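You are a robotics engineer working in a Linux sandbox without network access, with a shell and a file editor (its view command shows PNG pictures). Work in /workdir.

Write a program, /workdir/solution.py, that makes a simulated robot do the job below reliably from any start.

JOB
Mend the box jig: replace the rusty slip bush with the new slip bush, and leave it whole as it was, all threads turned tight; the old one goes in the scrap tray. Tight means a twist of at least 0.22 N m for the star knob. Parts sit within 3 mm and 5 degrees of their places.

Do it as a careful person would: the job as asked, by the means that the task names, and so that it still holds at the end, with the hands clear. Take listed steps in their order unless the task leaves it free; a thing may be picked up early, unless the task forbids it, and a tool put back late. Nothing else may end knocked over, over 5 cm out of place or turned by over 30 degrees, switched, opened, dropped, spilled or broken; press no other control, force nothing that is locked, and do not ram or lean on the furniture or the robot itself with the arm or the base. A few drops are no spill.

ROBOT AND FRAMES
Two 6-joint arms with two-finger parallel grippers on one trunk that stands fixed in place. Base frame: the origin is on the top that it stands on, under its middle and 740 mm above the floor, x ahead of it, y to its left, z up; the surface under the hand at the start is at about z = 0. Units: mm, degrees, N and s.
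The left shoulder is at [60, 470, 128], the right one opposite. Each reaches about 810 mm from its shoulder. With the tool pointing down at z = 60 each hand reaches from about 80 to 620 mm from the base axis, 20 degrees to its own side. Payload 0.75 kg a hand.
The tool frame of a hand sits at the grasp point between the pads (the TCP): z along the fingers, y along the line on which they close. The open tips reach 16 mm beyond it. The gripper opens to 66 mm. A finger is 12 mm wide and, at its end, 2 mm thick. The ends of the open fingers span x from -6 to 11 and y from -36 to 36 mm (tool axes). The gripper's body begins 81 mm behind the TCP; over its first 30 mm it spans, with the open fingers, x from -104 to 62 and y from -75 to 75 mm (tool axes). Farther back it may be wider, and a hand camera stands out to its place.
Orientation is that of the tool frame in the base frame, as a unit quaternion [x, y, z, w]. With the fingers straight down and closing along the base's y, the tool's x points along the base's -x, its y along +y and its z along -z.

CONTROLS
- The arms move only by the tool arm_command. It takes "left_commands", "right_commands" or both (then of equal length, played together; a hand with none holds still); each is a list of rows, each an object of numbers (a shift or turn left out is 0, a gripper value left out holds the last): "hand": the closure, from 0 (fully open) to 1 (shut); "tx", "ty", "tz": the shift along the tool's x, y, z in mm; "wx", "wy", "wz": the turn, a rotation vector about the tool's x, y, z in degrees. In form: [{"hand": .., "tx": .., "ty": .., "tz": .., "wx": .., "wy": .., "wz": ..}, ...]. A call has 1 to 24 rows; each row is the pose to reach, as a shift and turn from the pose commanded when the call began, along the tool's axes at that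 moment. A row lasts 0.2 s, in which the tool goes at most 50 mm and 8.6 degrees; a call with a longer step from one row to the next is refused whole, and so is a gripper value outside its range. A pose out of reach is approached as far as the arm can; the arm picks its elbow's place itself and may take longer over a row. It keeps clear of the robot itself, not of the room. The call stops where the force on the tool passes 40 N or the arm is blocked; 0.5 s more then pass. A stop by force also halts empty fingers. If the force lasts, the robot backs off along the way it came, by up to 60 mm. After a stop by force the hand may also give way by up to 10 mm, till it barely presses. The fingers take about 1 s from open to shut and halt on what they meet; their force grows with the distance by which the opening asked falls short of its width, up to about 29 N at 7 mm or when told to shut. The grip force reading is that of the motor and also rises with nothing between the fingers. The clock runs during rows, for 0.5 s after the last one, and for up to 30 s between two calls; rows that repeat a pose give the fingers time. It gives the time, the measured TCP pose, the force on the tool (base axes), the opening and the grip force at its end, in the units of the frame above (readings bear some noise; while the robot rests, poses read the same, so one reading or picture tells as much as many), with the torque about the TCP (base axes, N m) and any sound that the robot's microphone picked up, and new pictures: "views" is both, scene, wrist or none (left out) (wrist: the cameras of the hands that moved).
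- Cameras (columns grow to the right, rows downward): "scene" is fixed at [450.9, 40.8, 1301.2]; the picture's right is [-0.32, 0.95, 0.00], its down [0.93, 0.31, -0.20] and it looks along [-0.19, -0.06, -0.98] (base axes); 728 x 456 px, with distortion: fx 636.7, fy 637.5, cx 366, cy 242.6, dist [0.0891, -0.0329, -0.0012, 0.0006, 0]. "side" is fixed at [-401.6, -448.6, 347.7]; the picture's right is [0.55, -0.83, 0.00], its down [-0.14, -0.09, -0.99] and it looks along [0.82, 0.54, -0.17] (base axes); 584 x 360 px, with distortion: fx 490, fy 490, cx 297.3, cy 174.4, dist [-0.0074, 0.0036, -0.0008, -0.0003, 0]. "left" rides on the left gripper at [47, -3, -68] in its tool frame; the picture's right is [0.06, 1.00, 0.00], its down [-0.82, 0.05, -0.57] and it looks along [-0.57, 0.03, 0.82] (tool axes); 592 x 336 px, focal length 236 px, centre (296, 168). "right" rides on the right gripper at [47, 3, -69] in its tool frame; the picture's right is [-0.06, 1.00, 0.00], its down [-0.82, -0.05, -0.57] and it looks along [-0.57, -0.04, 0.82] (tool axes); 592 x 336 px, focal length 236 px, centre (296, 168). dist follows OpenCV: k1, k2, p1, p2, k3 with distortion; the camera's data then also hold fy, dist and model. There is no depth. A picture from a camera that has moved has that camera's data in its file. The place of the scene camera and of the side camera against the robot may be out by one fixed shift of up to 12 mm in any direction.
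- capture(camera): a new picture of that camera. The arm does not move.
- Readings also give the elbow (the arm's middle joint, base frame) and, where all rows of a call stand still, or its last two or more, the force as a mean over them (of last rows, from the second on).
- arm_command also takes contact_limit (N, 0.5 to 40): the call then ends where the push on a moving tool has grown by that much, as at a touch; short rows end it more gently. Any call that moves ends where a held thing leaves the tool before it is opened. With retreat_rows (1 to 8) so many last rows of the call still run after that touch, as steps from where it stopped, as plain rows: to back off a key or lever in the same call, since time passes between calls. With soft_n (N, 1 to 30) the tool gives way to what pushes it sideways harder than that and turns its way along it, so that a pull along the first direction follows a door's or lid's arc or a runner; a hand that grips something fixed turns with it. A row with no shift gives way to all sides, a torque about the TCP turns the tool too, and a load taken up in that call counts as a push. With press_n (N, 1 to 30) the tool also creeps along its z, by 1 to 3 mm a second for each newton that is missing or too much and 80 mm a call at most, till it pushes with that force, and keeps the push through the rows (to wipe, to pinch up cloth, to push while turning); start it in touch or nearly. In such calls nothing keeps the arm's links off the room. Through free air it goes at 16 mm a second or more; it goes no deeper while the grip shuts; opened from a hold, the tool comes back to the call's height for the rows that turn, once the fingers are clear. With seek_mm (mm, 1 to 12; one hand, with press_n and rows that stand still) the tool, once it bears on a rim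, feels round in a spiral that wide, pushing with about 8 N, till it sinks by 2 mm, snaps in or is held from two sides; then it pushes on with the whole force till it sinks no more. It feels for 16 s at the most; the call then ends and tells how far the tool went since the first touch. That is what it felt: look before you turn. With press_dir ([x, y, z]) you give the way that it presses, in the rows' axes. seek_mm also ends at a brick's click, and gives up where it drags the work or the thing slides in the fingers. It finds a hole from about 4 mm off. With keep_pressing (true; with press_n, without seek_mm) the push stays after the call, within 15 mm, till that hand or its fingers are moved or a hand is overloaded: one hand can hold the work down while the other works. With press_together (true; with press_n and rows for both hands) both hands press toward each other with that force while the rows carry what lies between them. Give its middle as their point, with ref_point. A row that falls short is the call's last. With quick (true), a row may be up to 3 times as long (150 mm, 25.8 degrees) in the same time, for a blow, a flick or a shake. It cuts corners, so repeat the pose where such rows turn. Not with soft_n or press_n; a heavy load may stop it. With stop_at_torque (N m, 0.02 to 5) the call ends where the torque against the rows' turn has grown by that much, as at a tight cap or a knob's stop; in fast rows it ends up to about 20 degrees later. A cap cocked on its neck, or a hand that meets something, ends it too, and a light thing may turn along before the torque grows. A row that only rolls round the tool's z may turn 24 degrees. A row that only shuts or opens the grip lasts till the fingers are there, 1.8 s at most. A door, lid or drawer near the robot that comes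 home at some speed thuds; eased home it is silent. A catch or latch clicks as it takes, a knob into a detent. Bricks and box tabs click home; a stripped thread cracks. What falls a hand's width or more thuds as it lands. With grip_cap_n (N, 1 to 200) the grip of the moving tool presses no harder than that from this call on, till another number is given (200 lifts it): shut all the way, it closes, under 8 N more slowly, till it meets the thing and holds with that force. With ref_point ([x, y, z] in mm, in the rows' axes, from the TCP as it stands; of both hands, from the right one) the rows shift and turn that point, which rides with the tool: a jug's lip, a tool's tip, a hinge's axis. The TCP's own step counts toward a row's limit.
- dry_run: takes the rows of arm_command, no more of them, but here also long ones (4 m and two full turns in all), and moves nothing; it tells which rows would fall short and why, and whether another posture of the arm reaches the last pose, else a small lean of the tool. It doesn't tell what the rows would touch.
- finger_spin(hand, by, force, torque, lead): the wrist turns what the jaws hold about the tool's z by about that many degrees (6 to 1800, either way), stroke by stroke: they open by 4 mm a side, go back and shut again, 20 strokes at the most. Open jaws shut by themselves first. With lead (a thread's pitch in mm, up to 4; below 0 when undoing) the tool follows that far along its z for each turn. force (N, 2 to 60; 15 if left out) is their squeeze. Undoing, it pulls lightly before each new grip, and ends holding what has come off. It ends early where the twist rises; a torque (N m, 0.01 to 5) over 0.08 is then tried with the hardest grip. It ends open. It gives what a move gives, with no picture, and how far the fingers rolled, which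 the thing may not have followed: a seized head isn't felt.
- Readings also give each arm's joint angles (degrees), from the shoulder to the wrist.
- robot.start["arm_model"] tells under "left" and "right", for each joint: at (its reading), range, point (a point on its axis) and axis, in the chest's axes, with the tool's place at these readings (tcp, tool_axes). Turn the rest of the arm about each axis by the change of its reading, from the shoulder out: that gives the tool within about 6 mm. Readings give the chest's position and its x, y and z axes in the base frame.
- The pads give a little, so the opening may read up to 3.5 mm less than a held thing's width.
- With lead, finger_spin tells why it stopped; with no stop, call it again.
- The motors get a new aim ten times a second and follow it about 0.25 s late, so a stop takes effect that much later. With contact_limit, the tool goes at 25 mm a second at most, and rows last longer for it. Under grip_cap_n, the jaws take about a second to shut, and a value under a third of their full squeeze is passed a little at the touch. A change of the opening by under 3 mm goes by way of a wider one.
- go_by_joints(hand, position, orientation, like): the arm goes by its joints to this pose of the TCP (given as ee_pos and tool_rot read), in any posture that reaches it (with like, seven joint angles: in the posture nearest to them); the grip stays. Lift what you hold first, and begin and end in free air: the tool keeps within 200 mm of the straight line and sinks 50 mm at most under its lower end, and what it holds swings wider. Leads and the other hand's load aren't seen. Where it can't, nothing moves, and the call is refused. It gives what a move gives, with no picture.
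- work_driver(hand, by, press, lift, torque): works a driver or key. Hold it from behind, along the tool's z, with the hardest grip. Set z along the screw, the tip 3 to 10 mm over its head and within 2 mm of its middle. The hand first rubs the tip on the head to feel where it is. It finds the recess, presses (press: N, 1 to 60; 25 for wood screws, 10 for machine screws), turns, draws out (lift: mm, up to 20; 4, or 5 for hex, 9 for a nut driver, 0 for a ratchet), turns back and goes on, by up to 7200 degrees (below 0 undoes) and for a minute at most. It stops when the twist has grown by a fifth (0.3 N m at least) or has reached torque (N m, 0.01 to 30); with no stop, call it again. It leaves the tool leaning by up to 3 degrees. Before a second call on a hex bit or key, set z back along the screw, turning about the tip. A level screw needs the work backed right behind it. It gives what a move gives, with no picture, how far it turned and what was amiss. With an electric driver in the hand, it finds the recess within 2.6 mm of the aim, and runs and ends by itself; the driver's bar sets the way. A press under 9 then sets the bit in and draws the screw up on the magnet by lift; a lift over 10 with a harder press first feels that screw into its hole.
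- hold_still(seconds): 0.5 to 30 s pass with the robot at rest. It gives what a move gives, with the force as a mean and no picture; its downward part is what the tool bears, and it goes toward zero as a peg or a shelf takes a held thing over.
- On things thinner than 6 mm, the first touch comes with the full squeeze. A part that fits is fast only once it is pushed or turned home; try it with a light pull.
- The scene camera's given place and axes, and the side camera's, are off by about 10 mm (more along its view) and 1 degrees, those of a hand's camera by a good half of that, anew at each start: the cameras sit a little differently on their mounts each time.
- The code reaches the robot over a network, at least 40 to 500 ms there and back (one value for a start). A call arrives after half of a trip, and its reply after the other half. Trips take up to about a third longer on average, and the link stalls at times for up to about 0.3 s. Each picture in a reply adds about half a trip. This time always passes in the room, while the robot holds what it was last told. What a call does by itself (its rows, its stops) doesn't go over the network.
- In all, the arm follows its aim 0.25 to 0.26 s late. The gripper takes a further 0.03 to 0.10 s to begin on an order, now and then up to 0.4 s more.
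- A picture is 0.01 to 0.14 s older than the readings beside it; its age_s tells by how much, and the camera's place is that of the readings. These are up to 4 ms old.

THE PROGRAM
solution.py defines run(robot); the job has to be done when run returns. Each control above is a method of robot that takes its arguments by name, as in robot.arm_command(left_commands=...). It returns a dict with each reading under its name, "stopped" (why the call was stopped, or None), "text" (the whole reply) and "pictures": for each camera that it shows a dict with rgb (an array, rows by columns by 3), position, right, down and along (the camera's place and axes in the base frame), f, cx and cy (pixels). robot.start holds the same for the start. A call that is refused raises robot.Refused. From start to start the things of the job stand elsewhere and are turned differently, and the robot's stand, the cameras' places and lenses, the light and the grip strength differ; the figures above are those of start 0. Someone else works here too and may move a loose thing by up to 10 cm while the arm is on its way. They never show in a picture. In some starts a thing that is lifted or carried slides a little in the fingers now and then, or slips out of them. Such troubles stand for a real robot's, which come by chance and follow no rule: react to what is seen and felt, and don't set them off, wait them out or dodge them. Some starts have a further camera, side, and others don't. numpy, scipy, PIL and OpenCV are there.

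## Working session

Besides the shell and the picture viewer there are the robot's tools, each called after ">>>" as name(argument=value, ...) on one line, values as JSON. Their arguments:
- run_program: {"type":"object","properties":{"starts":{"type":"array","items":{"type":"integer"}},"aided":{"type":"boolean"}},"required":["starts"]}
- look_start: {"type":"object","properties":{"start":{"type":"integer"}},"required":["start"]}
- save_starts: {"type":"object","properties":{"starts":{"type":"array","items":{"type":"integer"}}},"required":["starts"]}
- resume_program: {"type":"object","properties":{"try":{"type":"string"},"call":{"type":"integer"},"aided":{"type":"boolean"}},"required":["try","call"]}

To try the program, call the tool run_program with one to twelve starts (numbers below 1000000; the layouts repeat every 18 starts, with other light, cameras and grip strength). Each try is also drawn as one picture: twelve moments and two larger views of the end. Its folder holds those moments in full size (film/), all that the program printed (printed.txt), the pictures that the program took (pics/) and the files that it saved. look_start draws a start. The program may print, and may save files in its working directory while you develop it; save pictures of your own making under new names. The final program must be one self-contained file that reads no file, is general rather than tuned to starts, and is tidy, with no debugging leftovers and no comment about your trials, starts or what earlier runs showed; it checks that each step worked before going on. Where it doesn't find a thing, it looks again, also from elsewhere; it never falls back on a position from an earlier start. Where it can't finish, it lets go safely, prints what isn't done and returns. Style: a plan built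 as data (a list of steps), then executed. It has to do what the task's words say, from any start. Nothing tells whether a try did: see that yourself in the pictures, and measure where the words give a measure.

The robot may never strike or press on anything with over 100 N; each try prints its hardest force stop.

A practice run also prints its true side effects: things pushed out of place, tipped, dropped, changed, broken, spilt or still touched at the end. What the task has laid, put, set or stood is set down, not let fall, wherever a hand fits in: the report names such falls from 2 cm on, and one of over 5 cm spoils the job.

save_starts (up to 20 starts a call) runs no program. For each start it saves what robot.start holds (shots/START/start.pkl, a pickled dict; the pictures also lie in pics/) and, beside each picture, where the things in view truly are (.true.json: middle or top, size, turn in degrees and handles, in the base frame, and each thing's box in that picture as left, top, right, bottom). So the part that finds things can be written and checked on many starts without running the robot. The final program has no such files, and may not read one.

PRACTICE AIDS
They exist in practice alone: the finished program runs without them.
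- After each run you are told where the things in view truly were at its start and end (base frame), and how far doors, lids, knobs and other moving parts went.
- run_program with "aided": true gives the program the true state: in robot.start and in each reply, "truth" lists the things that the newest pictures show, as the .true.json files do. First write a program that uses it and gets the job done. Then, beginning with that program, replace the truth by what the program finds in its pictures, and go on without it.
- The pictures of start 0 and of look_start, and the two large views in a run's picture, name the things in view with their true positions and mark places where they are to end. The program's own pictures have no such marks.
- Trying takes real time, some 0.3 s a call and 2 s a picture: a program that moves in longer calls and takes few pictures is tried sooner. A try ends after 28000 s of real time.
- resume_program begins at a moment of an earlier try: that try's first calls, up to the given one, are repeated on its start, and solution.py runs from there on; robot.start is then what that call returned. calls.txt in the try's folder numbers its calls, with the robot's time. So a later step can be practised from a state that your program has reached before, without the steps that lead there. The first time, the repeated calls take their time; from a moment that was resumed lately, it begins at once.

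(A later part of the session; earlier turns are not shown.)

```bash
cd /workdir/dev; sed -n 420,460p p4_things.py; sed -n 1,400p p5_job.py
```

```text
    def __init__(self, shoulders):
        self.camera_rise = 0.0      # by how much the fixed camera is higher than it says
        self.bare = np.zeros(PLAN_SIZE, bool)
        self.tall = np.zeros(PLAN_SIZE, bool)
        self.standing = np.zeros((0, 3))
        robot = [Prism(circle(46), 0, 50, BLACK), Prism(circle(26), 50, 600, BLACK)]
        for x, y, _ in shoulders:
            robot += [Prism(circle(115, x - 45, y), 0, 20, BLACK), Prism(circle(65, x - 20, y), 20, 160, BLACK)]
        self.robot = surface(robot, UPRIGHT)
        self.under_robot = near_to(self.robot, 8)

    def learn(self, view, known):
        """Map the bench from a picture, but for the pixels of known things."""
        pieces, _ = ndimage.label(ndimage.binary_opening(view.plan(view.colours[WOOD], 0), np.ones((4, 4))))
        self.bare |= (pieces > 0) & (np.bincount(pieces.ravel())[pieces] > (90 / CELL) ** 2)
        lit = view.plan(~view.colours[BLACK] & (known == 0), 0) & ~self.bare & ~self.under_robot
        wide = ndimage.binary_opening(ndimage.binary_closing(lit, np.ones((9, 9))) & ~self.bare, np.ones((14, 14)))
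        clutter = ndimage.binary_dilation(wide, iterations=2) & ~self.bare

        # The small things are low; the wide ones may rise as steeply as the leaflet does from its foot.
        pieces, _ = ndimage.label(clutter)
        self.tall = clutter & (np.bincount(pieces.ravel())[pieces] > (140 / CELL) ** 2)
        heights = np.where(self.tall, np.minimum(2.1 * CELL * ndimage.distance_transform_edt(~self.bare), 270), LOW)
        clutter[::2], clutter[:, ::2] = False, False
        self.standing = np.c_[CELLS[clutter.ravel()], heights[clutter]]

    def block(self, place):
        """Note that something stands at a place that was taken for bare."""
        self.standing = np.r_[self.standing, surface([Prism(circle(15), 0, 35, GREY)], shift(*place[:2, 3]))]

    def floors(self):
        """The bench's height in the cells in which a loose thing may be."""
        beyond = ((CELLS[:, 0] < -95) | (CELLS[:, 0] > 500)).reshape(PLAN_SIZE)
        return np.where(ndimage.binary_dilation(self.tall, iterations=3) | self.under_robot | beyond, np.nan, 0.0)


# ---------------------------------------------------------------- the job

Hold = namedtuple("Hold", "arm part grip")      # grip: the tool's pose in the part's frame
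Option = namedtuple("Option", "merit place")
Choice = namedtuple("Choice", "merit arm grip place")
NO_OPTION = Option(-np.inf, None)
COMFORT = 20.0                                  # the merit of a pose with all the room that is wanted
LEAN = 48.0                                     # the leeway of the tool where a part is merely set down
STROKE = 288.0                                  # a whole number of the knob's ten gripping faces
ATTEMPTS = 6
SNUG, TIGHT = 0.1, 0.32                         # twists on the knob in N m, beyond its free running


class Job:
    """What is known of the bench, and the skills that the plan's steps are made of."""

    def __init__(self, robot):
        self.link = Link(robot)
        self.arms = [Arm(self.link, side) for side in ("right", "left")]
        self.arm = self.arms[0]         # the one at work
        self.bench = Bench([arm.shoulder for arm in self.arms])
        self.jig = None
        self.hole = 0.0                 # where along the jig the rusty bush was found
        self.places = {}                # where each thing was last seen or put
        self.seated = {OLD, BAR, KNOB}
        self.hold = None
        self.lost_at = None             # where a thing was last missed
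        self.failed = []                # poses of the tool from which a part could not be taken
        self.free_running = []          # the torques read while the knob ran freely

    # The jig and what is around it

    def seat_of(self, part):
        return self.jig @ shift(0, self.hole if part in (OLD, NEW) else 0, part.seat_level)

    def place_of(self, part):
        return self.arm.tool @ inverse(self.hold.grip) if self.hold and self.hold.part is part else self.places[part]

    def jig_as_it_is(self, but=None):
        seated = self.seated - {but}
        return jig_shape(None if seated & {OLD, NEW} else self.hole, BAR in seated)

    def obstacles(self, but=None):
        in_hand = self.hold.part if self.hold else None
        things = [surface(thing.shape, place) for thing, place in self.places.items() if thing not in (but, in_hand)]
        jig = [] if self.jig is None else [surface(self.jig_as_it_is(but) + UNDER_PLATE, self.jig)]
        standing = self.bench.standing
        if but in self.places and but is not in_hand:
            standing = standing[norm(standing[:, :2] - self.places[but][:2, 3]) > 20]
        return np.concatenate([self.bench.robot + self.arm.error[6:], standing] + jig + things)

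    def nearest_arm(self, place):
        return min(self.arms, key=lambda arm: norm(arm.shoulder - place[:3, 3]))

    def spots(self, part, towards, arms, openness=0.0):
        """Free places on the bench for a part: first those near a point, in the open and in easy reach of the arms."""
        free = self.bench.bare & ~near_to(self.obstacles(but=part), 12) & (CELLS[:, 0] > 0).reshape(PLAN_SIZE)
        depth = (ndimage.distance_transform_edt(free) * CELL).ravel()
        length = part.half_size[1] - part.half_size[0]
        cells = np.flatnonzero(depth > part.half_size[0] + (14 if length else 26))
        found = []
        strain = sum(np.maximum(np.abs(norm(CELLS[cells] - arm.shoulder[:2]) - 380) - 160, 0) for arm in arms)
        costs = (norm(CELLS[cells] - towards[:2]) + 2 * np.maximum(170 - norm(CELLS[cells]), 0)
                 + 6 * strain - openness * np.minimum(depth[cells], 100))
        for cell in cells[np.argsort(costs)][::4]:
            if len(found) < 16 and all(norm(CELLS[cell] - spot[:2, 3]) > 45 for spot in found):
                for yaw in (0, 20, -20, 45, -45, 65, -65) if length else (0,):
                    spot = shift(*CELLS[cell]) @ turn(Z, yaw)
                    if depth[cell_of(carry(spot, span(length, 6)[:, None] * Y))].min() > part.half_size[0] + 8:
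                        found.append(spot)
                        break
        return found

    # Seeing

    def look(self):
        """A picture from the hand at work, whose errors are learnt anew where the jig is in it."""
        arm = self.arm
        view = arm.look()
        hidden = view.hidden.copy()
        if self.hold:
            hidden |= view.cover(self.hold.part.shape, inverse(self.hold.grip @ arm.mount))
        if KNOB in self.seated:
            hidden |= view.cover([Prism(circle(20), 90, 122, BLUE)], inverse(view.camera) @ self.jig)
        searches = [((2.5, 2.5, 2.5, 0.5, 0.5, 0.5), None),
                    ((4, 4, 4, 1, 1, 1), grid(span(9, 3), span(9, 3), span(4, 4), [0], [0], [0]))]
        if not arm.calibrated:
            searches = [((15, 15, 15, 3, 3, 3), grid(span(56, 4), span(56, 4), span(12, 12), [0], [0], span(6, 3)))]
        for doubt, steps in searches:
            fit = view.locate(self.jig_as_it_is(), inverse(view.camera) @ self.jig, doubt, steps,
                              inverse(arm.mount) if arm.calibrated else None, hidden, blur=2.5)
            if fit.support > 0.66 and fit.count > (110 if arm.calibrated else 250):
                spread = 12 * np.linalg.inv(fit.firmness) if arm.calibrated else np.zeros((6, 6))
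                if np.diag(spread)[:3].max() > 2 ** 2:
                    break
                for _ in range(1 if arm.calibrated else 2):
                    arm.learn_pose(self.jig @ inverse(arm.mount @ fit.pose), spread)
                view.camera, arm.calibrated = arm.tool @ arm.mount, True
                break
        return view

    def overview(self):
        """A picture from the fixed camera, with both arms out of its way."""
        for arm in self.arms:
            self.park(arm)
        view = View(self.link.call("capture", camera="scene")["pictures"]["scene"])
        view.camera = lifted(view.camera, self.bench.camera_rise)
        return view

    def sightings(self, view, thing):
        """Where in a picture a loose thing may be, on the bench or fallen on something; the likeliest place first."""
        floors = self.bench.floors()
        if thing is TRAY:
            return search(view, thing, coloured_spots(view, thing, floors))
        if TRAY in self.places:
            floors[footprint(self.places[TRAY], *TRAY.half_size)] = 4
        floors[footprint(self.jig, 60, 130)] = 10
        floors[footprint(self.jig, 30, 118)] = 62
        for y in BUSH_ROW:
            floors[footprint(self.jig @ shift(0, y), 10, 10)] = 62 if y == self.hole else 80
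        if BAR in self.seated or thing is BAR:
            floors[footprint(self.jig, 14, 114)] = 90
        uneven = near_to(self.obstacles(but=thing), 30) & (self.lost_at is not None)
        if thing is NEW:
            steel = view.cover(self.jig_as_it_is()[1:], inverse(view.camera) @ self.jig)
            spots = [*coloured_spots(view, thing, np.where(floors < 62, floors, np.nan), steel),
                     *self.grey_spots(view, floors)]
            uneven &= floors >= 62
        else:
            spots = coloured_spots(view, thing, floors)
        found = search(view, thing, spots, uneven=uneven)
        return sorted((afloat(thing, one, floors) for one in found), key=by_merit, reverse=True)

    def grey_spots(self, view, floors):
        """Spots near the latest loss on which steel does not show by its colour: the jig's plate and low clutter."""
        for offset in grid(span(40, 20), span(40, 20), [0]) if self.lost_at is not None else ():
            cell = cell_of((self.lost_at + offset)[None])[0]
            spot = self.lost_at + offset + Z * (floors.flat[cell] or LOW * ~self.bench.bare.flat[cell])
            seen = carry(inverse(view.camera), spot)
            if spot[2] >= LOW and norm(seen) < 320 and view.contains(view.project(seen)):
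                yield shift(*spot)

    def note(self, thing, sightings, least):
        """Note the place of the best sighting, if it is good enough; tells whether it is."""
        merit, place = max(sightings, key=by_merit, default=Sighting(0, None))
        if merit > least:
            self.places[thing] = place
        return merit > least

    def sight(self, thing, benefit=DOUBT):
        """Look for a thing from where the hand is, with some benefit of the doubt; tells whether it was seen."""
        view, last = self.look(), self.places[thing]
        if thing in self.seated:
            return self.note(thing, [track_seated(view, thing, last)], 0.42)
        still = track(view, thing, last)
        if still.merit < SURE + DOUBT - benefit:
            near = [found for found in self.sightings(view, thing) if norm(gap(found.place, last)[:3]) < 150]
            if self.note(thing, near, max(thing.sure, still.merit + 0.1)):
                return True
        return self.note(thing, [still], thing.sure - benefit)

    def miss(self, thing, point):
        self.places.pop(thing, None)
        self.seated.discard(thing)
        self.lost_at = point * (1, 1, 0)

    def stand_over(self, point, height):
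        """Bring the camera of a free hand over a point; tells whether one could get there."""
        for arm in sorted(self.arms, key=lambda arm: norm(arm.shoulder - point) + 120 * (arm is not self.arm)):
            if self.vantage(arm, point, height) is not None:
                self.use(arm)
                arm.set_fingers(FULL_OPENING)
                self.travel(self.vantage(arm, point, height))
                return True
        return False

    def views_of_bench(self):
        """Pictures from over the place of the latest loss, from the fixed camera, then from all over the bench."""
        middle = self.jig[:3, 3] if self.lost_at is None else self.lost_at
        if self.lost_at is not None and self.stand_over(middle, 210):
            yield self.look()
        yield self.overview()
        for point in sorted(grid((100, 220, 340), np.arange(-540, 400, 180), [0]), key=lambda p: norm(p - middle)):
            if self.stand_over(point, 210):
                yield self.look()

    def fell_back(self, part):
        """Tells whether a part that was lost over its seat has dropped into it."""
        seat = lifted(self.seat_of(part), THREAD_LENGTH * (part is KNOB))
        if norm(self.lost_at[:2] - seat[:2, 3]) > 70 or not self.stand_over(seat[:3, 3], part.waist + 50):
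            return False
        self.places[part] = seat
        self.seated.add(part)
        if not self.sight(part) or norm(gap(self.places[part], seat)[:3]) > 5:
            self.miss(part, self.lost_at)
        return part in self.seated

    def find(self, thing):
        """Seek a loose thing all over the bench, and then once more with less proof asked of it."""
        if thing is not TRAY and self.lost_at is not None and self.fell_back(thing):
            return
        for benefit in (0, DOUBT / 2):
            tried = []
            for view in self.views_of_bench():
                for merit, place in self.sightings(view, thing)[:4]:
                    point = place[:3, 3]
                    if merit > thing.sure - DOUBT and all(norm(point - other) > 25 for other in tried):
                        tried.append(point)
                        if self.confirm(thing, place, benefit):
                            return
        raise Lost(f"the {thing.name} is nowhere to be seen")

    def confirm(self, thing, place, benefit):
        """Tells whether a close look shows a thing at about this place."""
        self.places[thing] = place
        if self.stand_over(place[:3, 3], 90 + thing.half_size[1]) and self.sight(thing, benefit):
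            self.lost_at = None
        else:
            del self.places[thing]
        return thing in self.places

    def check_load(self):
        if self.hold and self.arm.opening < 0.6 * girth(self.hold.part, self.hold.grip):
            part, self.hold = self.hold.part, None
            self.miss(part, self.arm.tool[:3, 3])
            raise Trouble(f"the {part.name} has slipped out of the fingers")

    def see_grip(self):
        """See how the part sits in the hand."""
        self.check_load()
        arm, part, grip = self.hold
        view, pivot = self.look(), inverse(arm.mount) @ shift(part.pad_offset, 0, 8)
        view.hidden = cv2.erode(view.hidden, np.ones((17, 17), np.uint8))
        doubt = (2.5, 0.4, 2.5, 0.7, 4, 8 if part is KNOB else 0.7)
        fit = view.locate(part.shape, inverse(grip @ arm.mount), doubt, None, pivot)
        if fit.support < 0.68:
            steps = grid(span(14, 2), [0], span(10, 2), [0], span(28, 4), [0])
            other = view.locate(part.shape, inverse(grip @ arm.mount), doubt, steps, pivot)
            fit = other if other.support > fit.support + 0.1 else fit
        if fit.support > 0.45:
            self.hold = Hold(arm, part, inverse(arm.mount @ fit.pose))

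    # Moving

    def option(self, arm, part, grip, places, obstacles, roll=0.0):
        """The best of some places, and of the turns about the part's axis, for a hand with this grip."""
        best, width = NO_OPTION, girth(part, grip)
        tips = carry(grip, grid((-1, 9), (-width / 2 - 8, width / 2 + 8), [16]))
        for number, place in enumerate(places):
            floor = surface(part.shape, place)[:, 2].min()
            for spun in (place @ turn(Z, spin) for spin in np.arange(0, 360, max(part.period, 15))):
                tool = spun @ grip
                cost = 0.3 * number + 25 * max(0, abs(tool[2, 1]) - 0.1)
                if tool[2, 2] > -0.45 or abs(tool[2, 1]) > 0.5 or carry(spun, tips)[:, 2].min() < floor - 1.5:
                    continue
                raised_tool = lifted(tool, part.entry + 12)
                cost += 0.15 * arm.strain(tool) + sum(8 for other in self.failed if norm(gap(tool, other)) < 25)
                if norm(arm.to_wrist(raised_tool)) > 595 or COMFORT - cost <= best.merit:
                    continue
                play, fingers, body = berth(tool, width, obstacles)
                merit = min(fingers, 8) + 0.5 * min(body, 24) - 0.5 * (16 - play) - cost
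                if min(fingers, body) < 0.5 or merit <= best.merit:
                    continue
                joints = arm.posture_for(tool)
                if joints is not None and arm.posture_for(raised_tool) is not None:
                    merit -= 0.004 * abs(joints[5] - roll) + 0.1 * max(0, abs(joints[5] - roll) - 125, 35 - joints[4])
                    best = max(best, Option(merit, spun), key=by_merit)
            if best.merit > COMFORT - 1 - 0.3 * number:
                break
        return best

    def vantage(self, arm, point, height):
        """A pose above a point, or drawn back towards the shoulder, from which the hand's camera sees it."""
        obstacles, towards = self.obstacles(), unit((arm.shoulder - point) * (1, 1, 0))
        outward = np.degrees(np.arctan2(-towards[1], -towards[0]))
        for back in (0, 50, 100, 150, 200):
            for yaw in (0, outward, 90, -90, 180) if back < 60 else (outward,):
                tool = pointing_down(point + height * Z + back * towards, yaw)
                if arm.posture_for(tool) is not None and min(room_for_hand(tool, obstacles, 0, 66)) > 25:
                    return tool
        return None

    def travel(self, goal, arm=None):
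        arm = arm or self.arm
        load = surface(self.hold.part.shape, inverse(self.hold.grip)) if self.hold and self.hold.arm is arm else None
        self.go(*route(arm, goal, self.obstacles(), load), arm=arm, pace=35 if load is None else 25)

    def go(self, *goals, arm=None, **options):
        went = (arm or self.arm).move(*goals, **options)
        self.check_load()
        if not went:
            raise Trouble(f"a move fell short ({fell_short(self.link.last)})")

    def settle(self, goal, within, pace=12.0):
        went = self.arm.settle(goal, within, pace)
        self.check_load()
        if not went:
            raise Trouble(f"the {self.arm.side} hand has met something on its way")

    def park(self, arm):
        outward = np.sign(arm.shoulder[1])
        rest = pointing_down(arm.shoulder + (260, 30 * outward, 160), -10 * outward)
        if norm(gap(rest, arm.tool)[:3]) > 60:
            self.travel(rest, arm)

    def use(self, arm):
        """Put one arm to work: the other stands back, and this one learns its errors from the jig."""
        for other in self.arms:
            if other is not arm:
                self.park(other)
        self.arm = arm
        for offset in ((-20, 0, 230), (-60, 40, 260), (-40, -40, 210), (-100, 0, 240)):
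            if arm.calibrated:
                return
            if arm.mount is None:
                arm.find_mount()
            stance = self.vantage(arm, carry(self.jig, offset) * (1, 1, 0), offset[2])
            if stance is not None:
                self.travel(stance)
                if arm.mount is not None or arm.find_mount():
                    self.look()
        if not arm.calibrated:
            raise Trouble(f"the {arm.side} hand's camera does not make out the jig")

    # Handling

    def choose(self, part, targets, leeway):
        """The arm and the grip with the most room, both at the part and at one of the targets."""
        obstacles, place, best = self.obstacles(but=part), self.places[part], Choice(-np.inf, None, None, None)
        leeway = min(leeway, part.leeway) if part in self.seated else leeway
        for arm in sorted(self.arms, key=lambda arm: arm is not self.arm) if targets else ():
            for grip, cost in grips(part, place, targets[0], leeway):
                cost += 3 * (arm is not self.arm)
                if best.merit >= 2 * COMFORT - 1 - cost:
                    continue
                here = self.option(arm, part, grip, [place], obstacles)
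                if here.merit + COMFORT - cost > best.merit:
                    there = self.option(arm, part, grip, targets, obstacles)
                    best = max(best, Choice(here.merit + there.merit - cost, arm, grip, here.place), key=by_merit)
        return best if best.arm else None

    def pick(self, part, grip, place, trusted):
        """Close in on a part, looking again on the way; tells whether it was there to be taken."""
        arm, loose, width = self.arm, part not in self.seated, girth(part, grip)
        opening = width + berth(place @ grip, width, self.obstacles(but=part))[0]
        arm.set_fingers(FULL_OPENING if loose else opening)
        self.travel(arm.within_reach(lifted(place @ grip, 65 if loose else part.entry + 12)))
        for height, within in ((24, 2.0), (0, 1.0)) if loose else ((0, 1.0),):
            if not self.sight(part) and (height or not loose) and not trusted:
                self.miss(part, place[:3, 3])
                return False
            seen = spun_like(part, self.places[part], place)
            if norm(gap(seen, place)[:3]) > 14 or norm(gap(seen, place)[3:]) > 20:
                return False
            place = seen
            if arm.opening > opening + 2:
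                arm.set_fingers(opening)
            self.settle(lifted(place @ grip, height), within)
        arm.set_fingers(0)
        if abs(arm.opening - width) > 4:
            self.let_go()
            return False
        self.lift_out(part, inverse(place) @ arm.tool)
        return True

    def lift_out(self, part, grip):
        arm, start = self.arm, self.arm.tool
        self.hold = Hold(arm, part, grip)
        arm.move(lifted(start, part.entry + 14), pace=4, free=False, contact_limit=30)
        self.check_load()
        if part in self.seated and arm.tool[2, 3] < start[2, 3] + part.entry:
            self.go(start, pace=4, free=False)
            self.let_go()
            raise Trouble(f"the {part.name} does not come off")
        self.seated.discard(part)
        self.see_grip()

    def let_go(self, rise=32):
        """Open the fingers and draw the hand up."""
        arm, self.hold = self.arm, None
        arm.set_fingers(arm.opening + 14)
        self.go(arm.within_reach(lifted(arm.tool, rise)), pace=10)

    def resting_places(self, part, way, towards):
        """Places near a point at which a part can rest in one posture, and from which it can be taken further."""
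        giver = self.arm if self.hold else self.nearest_arm(self.places[part])
        taker = self.nearest_arm(self.places.get(TRAY, self.jig) if part is OLD else self.jig)
        heading = np.degrees(np.arctan2(*(towards - giver.shoulder)[1::-1]))
        return laid(part, self.spots(part, towards, {giver, taker}, 3.0), way, heading)

    def nudge(self, part):
        """Press the shut fingertips on a loose part that cannot be gripped, and draw it towards open ground."""
        obstacles, points = self.obstacles(but=part), surface(part.shape, self.places[part])
        way, middle = way_out(points, obstacles), carry(self.places[part], part.middle)
        top = np.r_[middle[:2], points[norm(points[:, :2] - middle[:2]) < 12, 2].max()]
        room, arm, tool = max(((min(min(room_for_hand(end, obstacles, 0, 0)) for end in (tool, shift(*way) @ tool)), arm, tool)
                               for tool in (pointing_down(top, yaw) @ shift(-4, 0, -16) for yaw in range(0, 360, 30))
                               for arm in self.arms
```

```bash
cd /workdir/dev; sed -n 400,760p p5_job.py; cat hooks.py; cat brief.sh after.sh
```

```text
                               for arm in self.arms
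                               if all(arm.posture_for(shift(*step) @ tool) is not None for step in (way, 40 * Z))),
                              key=lambda entry: entry[0], default=(-np.inf, None, None))
        if part in self.seated:
            raise Trouble(f"no hand can get at the {part.name}")
        if room < -3:
            self.miss(part, middle)
            raise Trouble(f"no hand can get at the {part.name}")
        self.use(arm)
        self.travel(lifted(tool, 30))
        arm.set_fingers(0)
        self.miss(part, middle + way)
        self.go(lifted(tool, -6), lifted(shift(*way) @ tool, -6), pace=3, free=False)
        self.go(lifted(arm.tool, 40), pace=10, free=False)

    def fetch(self, part, targets, leeway=LEAN):
        """Get a part into a hand that can take it to one of its targets, if need be by way of the bench."""
        for _ in range(8):
            missed_at = self.lost_at if self.failed else None
            if part not in self.places:
                self.find(part)
            place, stations = self.places[part], []

            # A part that is found again where a close look missed it is merely hard to see from there.
            trusted = missed_at is not None and norm(missed_at[:2] - place[:2, 3]) < 12
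            way = posture(place)
            choice = self.choose(part, targets(), leeway) if way == posture(targets()[0]) else None
            for next_way in dict.fromkeys((max(way - 1, 0), way)):
                if choice is None:
                    stations = self.resting_places(part, next_way, (place if way else targets()[0])[:3, 3])
                    choice = self.choose(part, stations, LEAN)
            if choice is None:
                self.nudge(part)
                continue
            self.use(choice.arm)
            self.failed.append(choice.place @ choice.grip)
            if self.pick(part, choice.grip, choice.place, trusted):
                self.failed.clear()
                if not stations:
                    return
                self.set_down(stations)
        raise Trouble(f"the {part.name} could not be taken up")

    def carry_over(self, targets, height, roll=None):
        """Bring the part in the hand over the best of the targets, and tell which that is."""
        arm, part, grip = self.hold
        place = self.option(arm, part, grip, targets, self.obstacles(), arm.joints[5] if roll is None else roll).place
        if place is None:
            raise Trouble(f"the {part.name} sits too badly in the hand to be placed")
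        self.travel(arm.within_reach(lifted(place @ grip, height)))
        self.see_grip()
        return place

    def lower(self, place):
        """Lower the part in the hand until it rests; tells whether that is at its place."""
        for height, pace in ((8, 10), (-3, 2.5), (-7, 2.5), (-11, 2.5), (-15, 2.5), (-19, 2.5)):
            goal = lifted(place @ self.hold.grip, height)
            went = self.arm.move(goal, pace=pace, free=height > 0)
            self.check_load()
            if not went or height < 0 and self.arm.bears_above(lifted(goal, -1)):
                break
        return self.height_over(place) < 10 and went

    def set_down(self, targets):
        place, part = self.carry_over(targets, 35), self.hold.part
        if not self.lower(place):
            self.bench.block(place)
            raise Trouble(f"something is in the way of the {part.name}")
        self.places[part] = place
        self.arm.relax()
        self.let_go(45)
        if not self.sight(part):
            self.miss(part, place[:3, 3])
            self.find(part)

    def put_in(self, part, floor=0.0, roll=0.0):
        """Lower the part in the hand into its hole or over its stud, down to some height above its seat."""
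        seat = self.carry_over([self.seat_of(part)], part.entry + 16, roll)
        for _ in range(3):
            self.settle(lifted(seat @ self.hold.grip, part.entry + 6), 1.0, pace=4)
            if self.feed(seat, floor):
                self.places[part] = lifted(seat, floor)
                return
            self.go(lifted(self.arm.tool, part.entry + 16 - self.height_over(seat)), pace=4, free=False)
            self.see_grip()
        raise Trouble(f"the {part.name} does not go into its place")

    def feed(self, seat, floor):
        """Lower the part step by step, feeling round where it bears on a rim; tells whether it got down."""
        arm, part, grip = self.hold
        line, seeks = seat @ grip, 0
        for _ in range(8):
            aim = max(min(self.height_over(seat) - 6, part.entry - 4), floor - 3)
            self.go(lifted(line, aim), pace=2, free=False)
            if aim < floor and self.height_over(seat) < floor + min(2.5, (part.entry - floor) / 2):
                return True
            if arm.bears_above(lifted(line, aim)):
                seeks += 1
                if seeks > 2:
                    break
                arm.seek(7)
                line = lifted(arm.tool, -self.height_over(seat))
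        return False

    def height_over(self, seat):
        return self.place_of(self.hold.part)[2, 3] - seat[2, 3]

    # The knob on its stud

    def grip_knob(self, roll):
        """Shut the fingers on two faces of the knob, with the wrist at about this roll; tells how high the knob is."""
        grip, _ = next(grips(KNOB, UPRIGHT, UPRIGHT, 0))

        def stance():
            frames = [shift(*self.places[KNOB][:3, 3]) @ turn(Z, yaw_of(self.places[KNOB]) + spin) @ grip
                      for spin in range(0, 360, 36)]
            rolls = [self.arm.posture_for(frame) for frame in frames]
            return frames[np.argmin([np.inf if joints is None else abs(joints[5] - roll) for joints in rolls])]

        self.arm.set_fingers(KNOB.width + 16)
        if norm(gap(stance(), self.arm.tool)[:3]) > 12:
            self.travel(self.arm.within_reach(lifted(stance(), 24)))
        else:
            self.go(stance())
        if not self.sight(KNOB):
            self.let_go()
            raise Trouble("the star knob is not to be seen on its stud")
        miss = gap(stance(), self.arm.tool)
        if norm(miss[:2]) > 1 or abs(miss[2]) > 2.5 or abs(miss[5]) > 2:
            self.settle(stance(), 1.2)
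        self.arm.set_fingers(0)
        if abs(self.arm.opening - KNOB.width) > 4:
            raise Trouble("the fingers have missed the star knob")
        return self.places[KNOB][2, 3] - KNOB.seat_level

    def turn_knob(self, angle, **options):
        """Turn the gripped knob, clockwise down its thread; tells whether it went all the way."""
        before = self.arm.joints[5]
        went = self.arm.roll(angle, advance=PITCH * angle / 360, **options)
        turned = self.arm.joints[5] - before
        self.places[KNOB] = moved(self.places[KNOB], np.array([0, 0, -PITCH * turned / 360, 0, 0, -turned]))
        return went

    def knob_comes_off(self):
        """Try the gripped knob with a light pull."""
        start = self.arm.tool
        self.go(lifted(start, 7), pace=2, free=False)
        if self.arm.tool[2, 3] > start[2, 3] + 3:
            return True
        self.go(lifted(start, -1), pace=2, free=False)
        return False

    def arm_for_knob(self):
        return min(self.arms, key=lambda arm: max(norm(arm.to_wrist(pointing_down(carry(self.jig, 140 * Z)))), 565)
                   + 5 * (arm is not self.arm))

    # The steps of the plan

    def survey(self):
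        view = self.overview()
        found = search(view, JIG, coloured_spots(view, JIG, np.zeros(PLAN_SIZE)), (15, 15, 10, 1, 1, 5))
        if not found or found[0].merit < SURE - DOUBT:
            raise Trouble("the jig is not to be seen")
        jig = found[0].place
        self.bench.camera_rise -= jig[2, 3]
        view.camera = lifted(view.camera, -jig[2, 3])
        self.jig = shift(*jig[:2, 3]) @ turn(Z, yaw_of(jig))
        self.places.update({part: self.seat_of(part) for part in (BAR, KNOB)})
        self.bench.learn(view, view.cover(JIG.shape, inverse(view.camera) @ self.jig) | view.colours[YELLOW])
        self.note(TRAY, self.sightings(view, TRAY), SURE)

    def undo_knob(self):
        self.use(self.arm_for_knob())
        for _ in range(14):
            if KNOB not in self.seated:
                return
            height = self.grip_knob(STROKE / 2)
            if not self.turn_knob(-STROKE):
                raise Trouble("the star knob does not turn")
            grip = inverse(self.places[KNOB]) @ self.arm.tool
            if height > THREAD_LENGTH - 1.7 and self.knob_comes_off():
                self.seated.discard(KNOB)
                self.lift_out(KNOB, grip)
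        raise Trouble("the star knob does not come off its thread")

    def set_aside(self, part):
        def targets():
            middle = self.jig[:3, 3]
            return self.spots(part, middle - 60 * X + 100 * unit(self.arm.shoulder - middle), [self.arm])

        if not self.hold:
            self.fetch(part, targets)
        self.set_down(targets())

    def find_rusty(self):
        for height in (150, 190, 120):
            if not self.stand_over(self.jig[:3, 3] - 10 * X, height):
                continue
            view = self.look()
            tops = [view.project(carry(inverse(view.camera) @ self.jig, raised(circle(8.5, 0, y), 80))) for y in BUSH_ROW]
            rust = [(view.read(view.colours[RUST], top) & view.contains(top)).mean() for top in tops]
            if max(rust) > 0.5:
                self.hole = BUSH_ROW[np.argmax(rust)]
                self.places[OLD] = self.seat_of(OLD)
                return
        raise Trouble("no bush looks rusty")

    def tray_places(self):
        if TRAY not in self.places:
            self.find(TRAY)
        tray = shift(*self.places[TRAY][:2, 3], 4) @ turn(Z, yaw_of(self.places[TRAY]))
        spots = [tray @ shift(x, y) for x, y in ((0, 0), (0, -30), (0, 30), (-15, -35), (-15, 35))]
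        return laid(OLD, spots, posture(self.place_of(OLD)), yaw_of(tray))

    def scrapped(self):
        if OLD not in self.places or TRAY not in self.places:
            return False
        middle = carry(inverse(self.places[TRAY]) @ self.places[OLD], 18 * Z)
        return (np.abs(middle[:2]) < TRAY.half_size).all() and middle[2] < 30

    def scrap(self):
        if OLD not in self.places:
            self.find(OLD)
        if self.scrapped():
            return
        self.fetch(OLD, self.tray_places)
        for height in (80, 130, 190):
            place = self.carry_over(self.tray_places(), height)
            if self.sight(TRAY):
                break
        else:
            self.miss(TRAY, place[:3, 3])
            raise Trouble("the scrap tray has gone")
        self.set_down(self.tray_places())
        self.sight(TRAY)
        if not self.scrapped():
            raise Trouble("the rusty bush is not in the tray")

    def fit(self, part):
        if part not in self.places:
            self.find(part)
        if part not in self.seated:
            self.fetch(part, lambda: [self.seat_of(part)], part.leeway)
            self.put_in(part)
            self.seated.add(part)
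            self.let_go()
        if not self.sight(part) or norm(gap(self.places[part], self.seat_of(part))[:3]) > 3:
            self.miss(part, self.seat_of(part)[:3, 3])
            raise Trouble(f"the {part.name} is not to be seen in its place")

    def start_knob(self):
        self.fetch(KNOB, lambda: [self.seat_of(KNOB)], KNOB.leeway)
        self.put_in(KNOB, THREAD_LENGTH, -STROKE / 2)
        self.turn_knob(STROKE / 2 - self.arm.joints[5], pace=12.5, stop_at_torque=0.15)
        if self.knob_comes_off():
            raise Trouble("the star knob has not caught its thread")
        self.seated.add(KNOB)
        self.hold = None

    def tighten(self):
        arm, twists_read = self.arm, [0.0]
        for _ in range(14):
            height = self.grip_knob(-STROKE / 2)
            while arm.joints[5] < STROKE / 2 - 6:
                if max(twists_read) < SNUG and self.turn_knob(STROKE / 2 - arm.joints[5], pace=12.5, stop_at_torque=0.12):
                    if height > 2.5:
                        self.free_running.append(arm.torque)
                        break
                else:
                    self.turn_knob(4)
                twists_read.append(arm.torque - np.median(self.free_running or [0.1]))
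                if min(twists_read[-2:]) > TIGHT:
                    self.let_go()
                    if not self.sight(KNOB) or self.places[KNOB][2, 3] > KNOB.seat_level + 2.5:
                        raise Trouble("the star knob is not down on the bar")
                    return
        raise Trouble("the star knob does not come tight")

    def finish(self):
        """Take both hands clear, and see that the rusty bush is still in the tray."""
        view = self.overview()
        tray = view.cover(TRAY.shape, inverse(view.camera) @ self.places.get(TRAY, self.jig)) > 0
        if (view.colours[RUST] & tray).sum() < 12:
            self.miss(OLD, self.tray_places()[0][:3, 3])
            self.scrap()
            self.overview()

    # When a step goes wrong

    def recover(self):
        """Get the hand at work free, with what it holds set down on the bench."""
        if self.hold:
            self.check_load()
            self.go(self.arm.within_reach(lifted(self.arm.tool, 20)), pace=5, free=False)
            part, place = self.hold.part, self.place_of(self.hold.part)
            as_held = lifted(shift(*-place[:3, 3]) @ place, place[2, 3] - surface(part.shape, place)[:, 2].min())
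            self.set_down(self.resting_places(part, posture(place), place[:3, 3])
                          + [shift(*spot[:3, 3]) @ as_held for spot in self.spots(part, place[:3, 3], [self.arm])])
        elif self.arm.tool[2, 3] < 150:
            self.let_go()

    def attempt(self, step):
        """Do a step, beginning it anew after a mishap; tells whether it is done."""
        for count in range(ATTEMPTS):
            try:
                if count:
                    self.recover()
                step.skill(self, *step.arguments)
                return True
            except Trouble as trouble:
                print(f"Trying to {step.aim}: {trouble}.")
                if isinstance(trouble, Lost):
                    break
        return False

    def withdraw(self):
        """Put down what is in the hand, right below it if nowhere else, and take the hands clear."""
        with suppress(Trouble):
            self.recover()
        with suppress(Trouble):
            if self.hold:
                place = self.place_of(self.hold.part)
                self.lower(lifted(place, -surface(self.hold.part.shape, place)[:, 2].min()))
                self.let_go()
        for arm in self.arms:
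            with suppress(Trouble):
                self.park(arm)


Step = namedtuple("Step", "aim skill arguments")
PLAN = [
    Step("find the jig and the tray", Job.survey, ()),
    Step("find the new bush", Job.find, (NEW,)),
    Step("undo the star knob", Job.undo_knob, ()),
    Step("set the star knob aside", Job.set_aside, (KNOB,)),
    Step("set the keeper bar aside", Job.set_aside, (BAR,)),
    Step("find the rusty bush", Job.find_rusty, ()),
    Step("put the rusty bush in the scrap tray", Job.scrap, ()),
    Step("fit the new bush", Job.fit, (NEW,)),
    Step("put the keeper bar back", Job.fit, (BAR,)),
    Step("start the star knob on its thread", Job.start_knob, ()),
    Step("turn the star knob tight", Job.tighten, ()),
    Step("take the hands clear", Job.finish, ()),
]


def run(robot):
    job = Job(robot)
    for number, step in enumerate(PLAN):
        if not job.attempt(step):
            job.withdraw()
            print("Not done: " + "; ".join(step.aim for step in PLAN[number:]) + ".")
            return
    print("The jig is mended.")
"""dev only: logging wrappers"""
import sys, time, pickle, functools, traceback
import numpy as np
np.set_printoptions(precision=2, suppress=True, linewidth=220)
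T0=time.time()
def install(g):
    Job,Arm,Link,View=g['Job'],g['Arm'],g['Link'],g['View']
    out=open('dbg.txt','w',buffering=1); S=dict(depth=0,job=None,truth={},calls=0,pics=[])
    def P(*a): print('  '*S['depth']+' '.join(str(x) for x in a),file=out)
    g['DBG']=P
    def short(x):
        if isinstance(x,np.ndarray) and x.shape==(4,4):
            j=S['job'].jig if S['job'] is not None and S['job'].jig is not None else np.eye(4)
            f=g['inverse'](j)@x
            if f[2,2]<-0.3 and abs(np.linalg.det(f[:3,:3])-1)<1e-3: f=f@g['turn'](g['Y'],180); t='v'
            else: t=''
            return t+str(np.r_[f[:3,3],g['yaw_of'](f),g['angle_between'](f[:3,2],g['Z'])].round(1))
        if hasattr(x,'name'): return x.name
        if hasattr(x,'side'): return x.side
        if isinstance(x,(list,tuple)): return '('+','.join(short(y) for y in x[:4])+('..' if len(x)>4 else '')+')'
        if isinstance(x,(float,np.floating)): return f'{x:.2f}'
        if isinstance(x,(View,)) or callable(x): return '_'
        if isinstance(x,np.ndarray) and x.size>12: return 'arr'
        return str(x)
    def wrap(cls,name,after=None,pre=True):
        f=getattr(cls,name)
        @functools.wraps(f)
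        def w(self,*a,**k):
            if cls is Job: S['job']=self
            head=f"{name} {' '.join(short(x) for x in a)} {' '.join(f'{n}={short(v)}' for n,v in k.items())}"
            if pre: P(head); S['depth']+=1
            try: r=f(self,*a,**k)
            except Exception as e:
                if pre: S['depth']-=1
                P('!!',name,repr(e)); raise
            if pre: S['depth']-=1
            if after: P(('=> ' if pre else head+' => ')+after(self,r,*a))
            return r
        setattr(cls,name,w)
    def tru(t):
        v=S['truth'].get(t.name)
        return '' if v is None else f' TRUE {v}'
    def armst(a):
        L=a.link.last
        return f"#{S['calls']} {a.side[0]} {short(a.tool)} op {a.opening} F{L[a.side+'_wrist_force']} Tz {L[a.side+'_torque'][2]}"+(f" STOP {L['stopped']}" if L.get('stopped') else '')
    for n in 'nudge lower withdraw stand_over survey undo_knob set_aside find_rusty scrap fit start_knob tighten finish recover fetch lift_out let_go set_down put_in carry_over find overview travel fell_back'.split():
        if hasattr(Job,n): wrap(Job,n)
    wrap(Job,'pick',lambda s,r,*a:str(r)); wrap(Job,'grip_knob',lambda s,r,*a:short(r))
    wrap(Job,'choose',lambda s,r,*a:'None' if r is None else f'{r.merit:.1f} {r.arm.side} tool '+short(r.place@r.grip),pre=False)
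    wrap(Job,'sight',lambda s,r,t,*a:f"{r} {short(s.places.get(t))}{tru(t)}")
    wrap(Job,'see_grip',lambda s,r,*a:'held '+str(g['untwist'](g['inverse'](s.hold.grip)@g['turn'](g['Y'],180)))+' at '+short(s.arm.tool@g['inverse'](s.hold.grip))+tru(s.hold.part))
    for n in('move','roll','seek','set_fingers'): wrap(Arm,n,lambda s,r,*a:armst(s),pre=False)
    wrap(Arm,'find_mount',lambda s,r:str(r),pre=False)
    lp=Arm.learn_pose
    def learn(self,T,sp): P('learn',g['gap'](T,self.tool),S.get('fit'),'sd',np.sqrt(np.diag(sp))); lp(self,T,sp)
    Arm.learn_pose=learn
    lo=View.locate
    def loc(self,*a,**k):
        r=lo(self,*a,**k); S['fit']=(round(float(r.support),2),r.count)
        if sys._getframe(1).f_code.co_name in('see_grip',) or (sys._getframe(1).f_code.co_name=='look' and r.support<=0.66 and r.count>40): P('fit',sys._getframe(1).f_code.co_name,S['fit'])
        return r
    View.locate=loc
    se=g['search']
    def search(view,thing,*a,**k):
        r=se(view,thing,*a,**k); P('search',thing.name,short(r[:2])); return r
    g['search']=search
    tk=g['track']
    def track(view,thing,last):
        r=tk(view,thing,last); P('track',thing.name,short(r)); return r
    g['track']=track
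    ro=g['route']
    def route(*a):
        t=time.process_time(); r=ro(*a); t=time.process_time()-t
        if t>2: P(f'SLOW route {t:.1f}')
        return r
    g['route']=route
    lk=Arm.look
    def look(self):
        v=lk(self); j=S['job']
        S['pics'].append(dict(tag=f"#{S['calls']}",pic=self.link.last['pictures'][self.side],camera=v.camera,hidden=v.hidden.copy(),mount=self.mount,opening=self.opening,truth=self.link.last.get('truth'),J=j.jig,hold=None if not j.hold else (j.hold.part.name,j.hold.grip),places={t.name:p for t,p in j.places.items()},seated=[t.name for t in j.seated],hole=j.hole))
        P(f"pic {len(S['pics'])-1} #{S['calls']}"); return v
    Arm.look=look
    ca=Link.call
    def call(self,name,**k):
        S['calls']+=1; r=ca(self,name,**k)
        for t in r.get('truth') or []:
            if 'centre' in t:
                if t['name']=='star knob' and 'K' not in S: S['K']=np.array(t['centre'])*(1,1,0)
                S['truth'][t['name']]=((np.array(t['centre'])-S.get('K',0)).tolist(),t['yaw'],t['tilt'])
        j=S['job']
        if j is not None and j.hold and name!='capture' and 'K' in S:
            t=[t for t in r.get('truth') or [] if t['name']==j.hold.part.name and 'centre' in t]
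            if t:
                c=g['carry'](g['inverse'](g['inverse'](j.jig)@j.hold.arm.tool),np.array(t[0]['centre'])-S['K']); key=j.hold.part.name
                tl=t[0]['tilt']; o=S.get('inhand')
                if o and o[0]==key and o[3]==S['calls']-1-S.get('ncap',0) and (np.linalg.norm(c-o[1])>2.5) and np.linalg.norm(j.hold.arm.tool[:3,3]-o[4])<60: P('SLIDE?',key,o[1],'->',c,'tilt',o[2],'->',tl)
                S['inhand']=(key,c,tl,S['calls'],j.hold.arm.tool[:3,3]); S['ncap']=0
        elif name=='capture': S['ncap']=S.get('ncap',0)+1
        for t in r.get('truth') or []:
            if 'centre' in t and t['name'] in ('new slip bush','rusty slip bush','keeper bar','star knob','scrap tray') and 'K' in S:
                o=S.setdefault('seen',{}).get(t['name']); c=np.array(t['centre'])-S['K']; S['seen'][t['name']]=c
                if o is not None and np.linalg.norm(c-o)>4 and not (j and j.hold and j.hold.part.name==t['name']): P('MOVED',t['name'],o,'->',c,'tilt',t['tilt'],'call',S['calls'])
        extra=[l for l in r.get('text','').split('\n') if l and not l.startswith(('left_','right_','chest','clock','truth','fingers rolled'))]
        extra=[l for l in extra if 'joints allow a turn' not in l and 'stops so far' not in l]
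        if extra and name!='capture': P('TEXT',' | '.join(extra)[:300])
        if S['calls']-S.get('base',0)>S.get('limit',700): raise RuntimeError('too many calls')
        return r
    Link.call=call
    for i,st in enumerate(g['PLAN']): g['PLAN'][i]=st._replace(skill=getattr(Job,st.skill.__name__))
    things={t.name:t for t in (g[n] for n in 'OLD NEW BAR KNOB TRAY JIG'.split())}
    import copy, os
    def dump(j,name):
        d={k:v for k,v in j.__dict__.items() if k not in('link','arms','arm','bench','places','seated','hold')}
        st=dict(calls=S['calls'],K=S.get('K'),plain=d,arms=[{k:v for k,v in a.__dict__.items() if k!='link'} for a in j.arms],arm=j.arms.index(j.arm),bench=j.bench.__dict__,places={t.name:p for t,p in j.places.items()},seated=[t.name for t in j.seated],hold=None if not j.hold else (j.hold.part.name,j.hold.grip),start={k:j.link.last[k] for k in('arm_model','chest position')})
        pickle.dump(st,open(f'state_{name}_{S["calls"]}.pkl','wb')); P(f'STATE {name} after call {S["calls"]} real {time.time()-T0:.0f} cpu {time.process_time():.0f} clock {j.link.last["clock"]}')
    def restore(robot,path):
        st=pickle.load(open(path,'rb')); robot.start.update(st['start']); j=Job0(robot)
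        j.__dict__.update(st['plain'])
        for a,d in zip(j.arms,st['arms']): a.__dict__.update(d)
        j.arm=j.arms[st['arm']]; j.bench.__dict__.update(st['bench'])
        j.places={things[n]:p for n,p in st['places'].items()}; j.seated={things[n] for n in st['seated']}
        j.hold=None if not st['hold'] else g['Hold'](j.arm,things[st['hold'][0]],st['hold'][1])
        S['calls']=S['base']=st['calls']; S['job']=j
        if st['K'] is not None: S['K']=st['K']
        return j
    Job0=Job; g['restore']=restore; g['dump']=dump; g['S']=S; g['short']=short; g['armst']=armst
    def snap(i,f):
        def w(j,*a): dump(j,str(i)); S['step']=i; return f(j,*a)
        return w
    for i,st in enumerate(g['PLAN']): g['PLAN'][i]=st._replace(skill=snap(i,st.skill))
    run0=g['run']
    def run(robot):
        if 'experiment' in g: return g['experiment'](robot)
        if 'RESUME' in g:
            path,first=g['RESUME']; g['Job']=lambda r:restore(r,path); del g['PLAN'][:first]
        run0(robot)
    def run2(robot):
        pr=print
        def both(*a,**k): pr(*a,**k); P('PRINT',*a)
        g['print']=both
        try: run(robot)
        except Exception: P(traceback.format_exc()); raise
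        finally: pickle.dump(S['pics'],open('log.pkl','wb'))
    g['run']=run2
#!/bin/bash
for d in "$@"; do echo "== $d"; grep -E "STATE|DROP|LANDED|SLIDE|MOVED|PRINT|!!|seek |TEXT|Traceback|Error|pick .*=> False|^ *=> False|^ *find " $d/dbg.txt | grep -v "torque grew\|TEXT the .* tool went" | sed 's/^ *//' | cut -c1-170; done
#!/bin/bash
# after.sh DIR N LINES: the log after the Nth drop, without plain moves
awk -v n=$2 '/DROP/{c++} c>=n' $1/dbg.txt | grep -vE "^ *(travel|learn|fit look|set_fingers [1-9]|pic |stand_over|let_go|see_grip|fit see|overview|recover|=> True$|!! )" | grep -vE "^ *move .*pace=(35|25|10) " | sed -E 's/^ *//; s/ +/ /g; s/\[ /[/g' | head -$3 | cut -c1-${4:-190}
```

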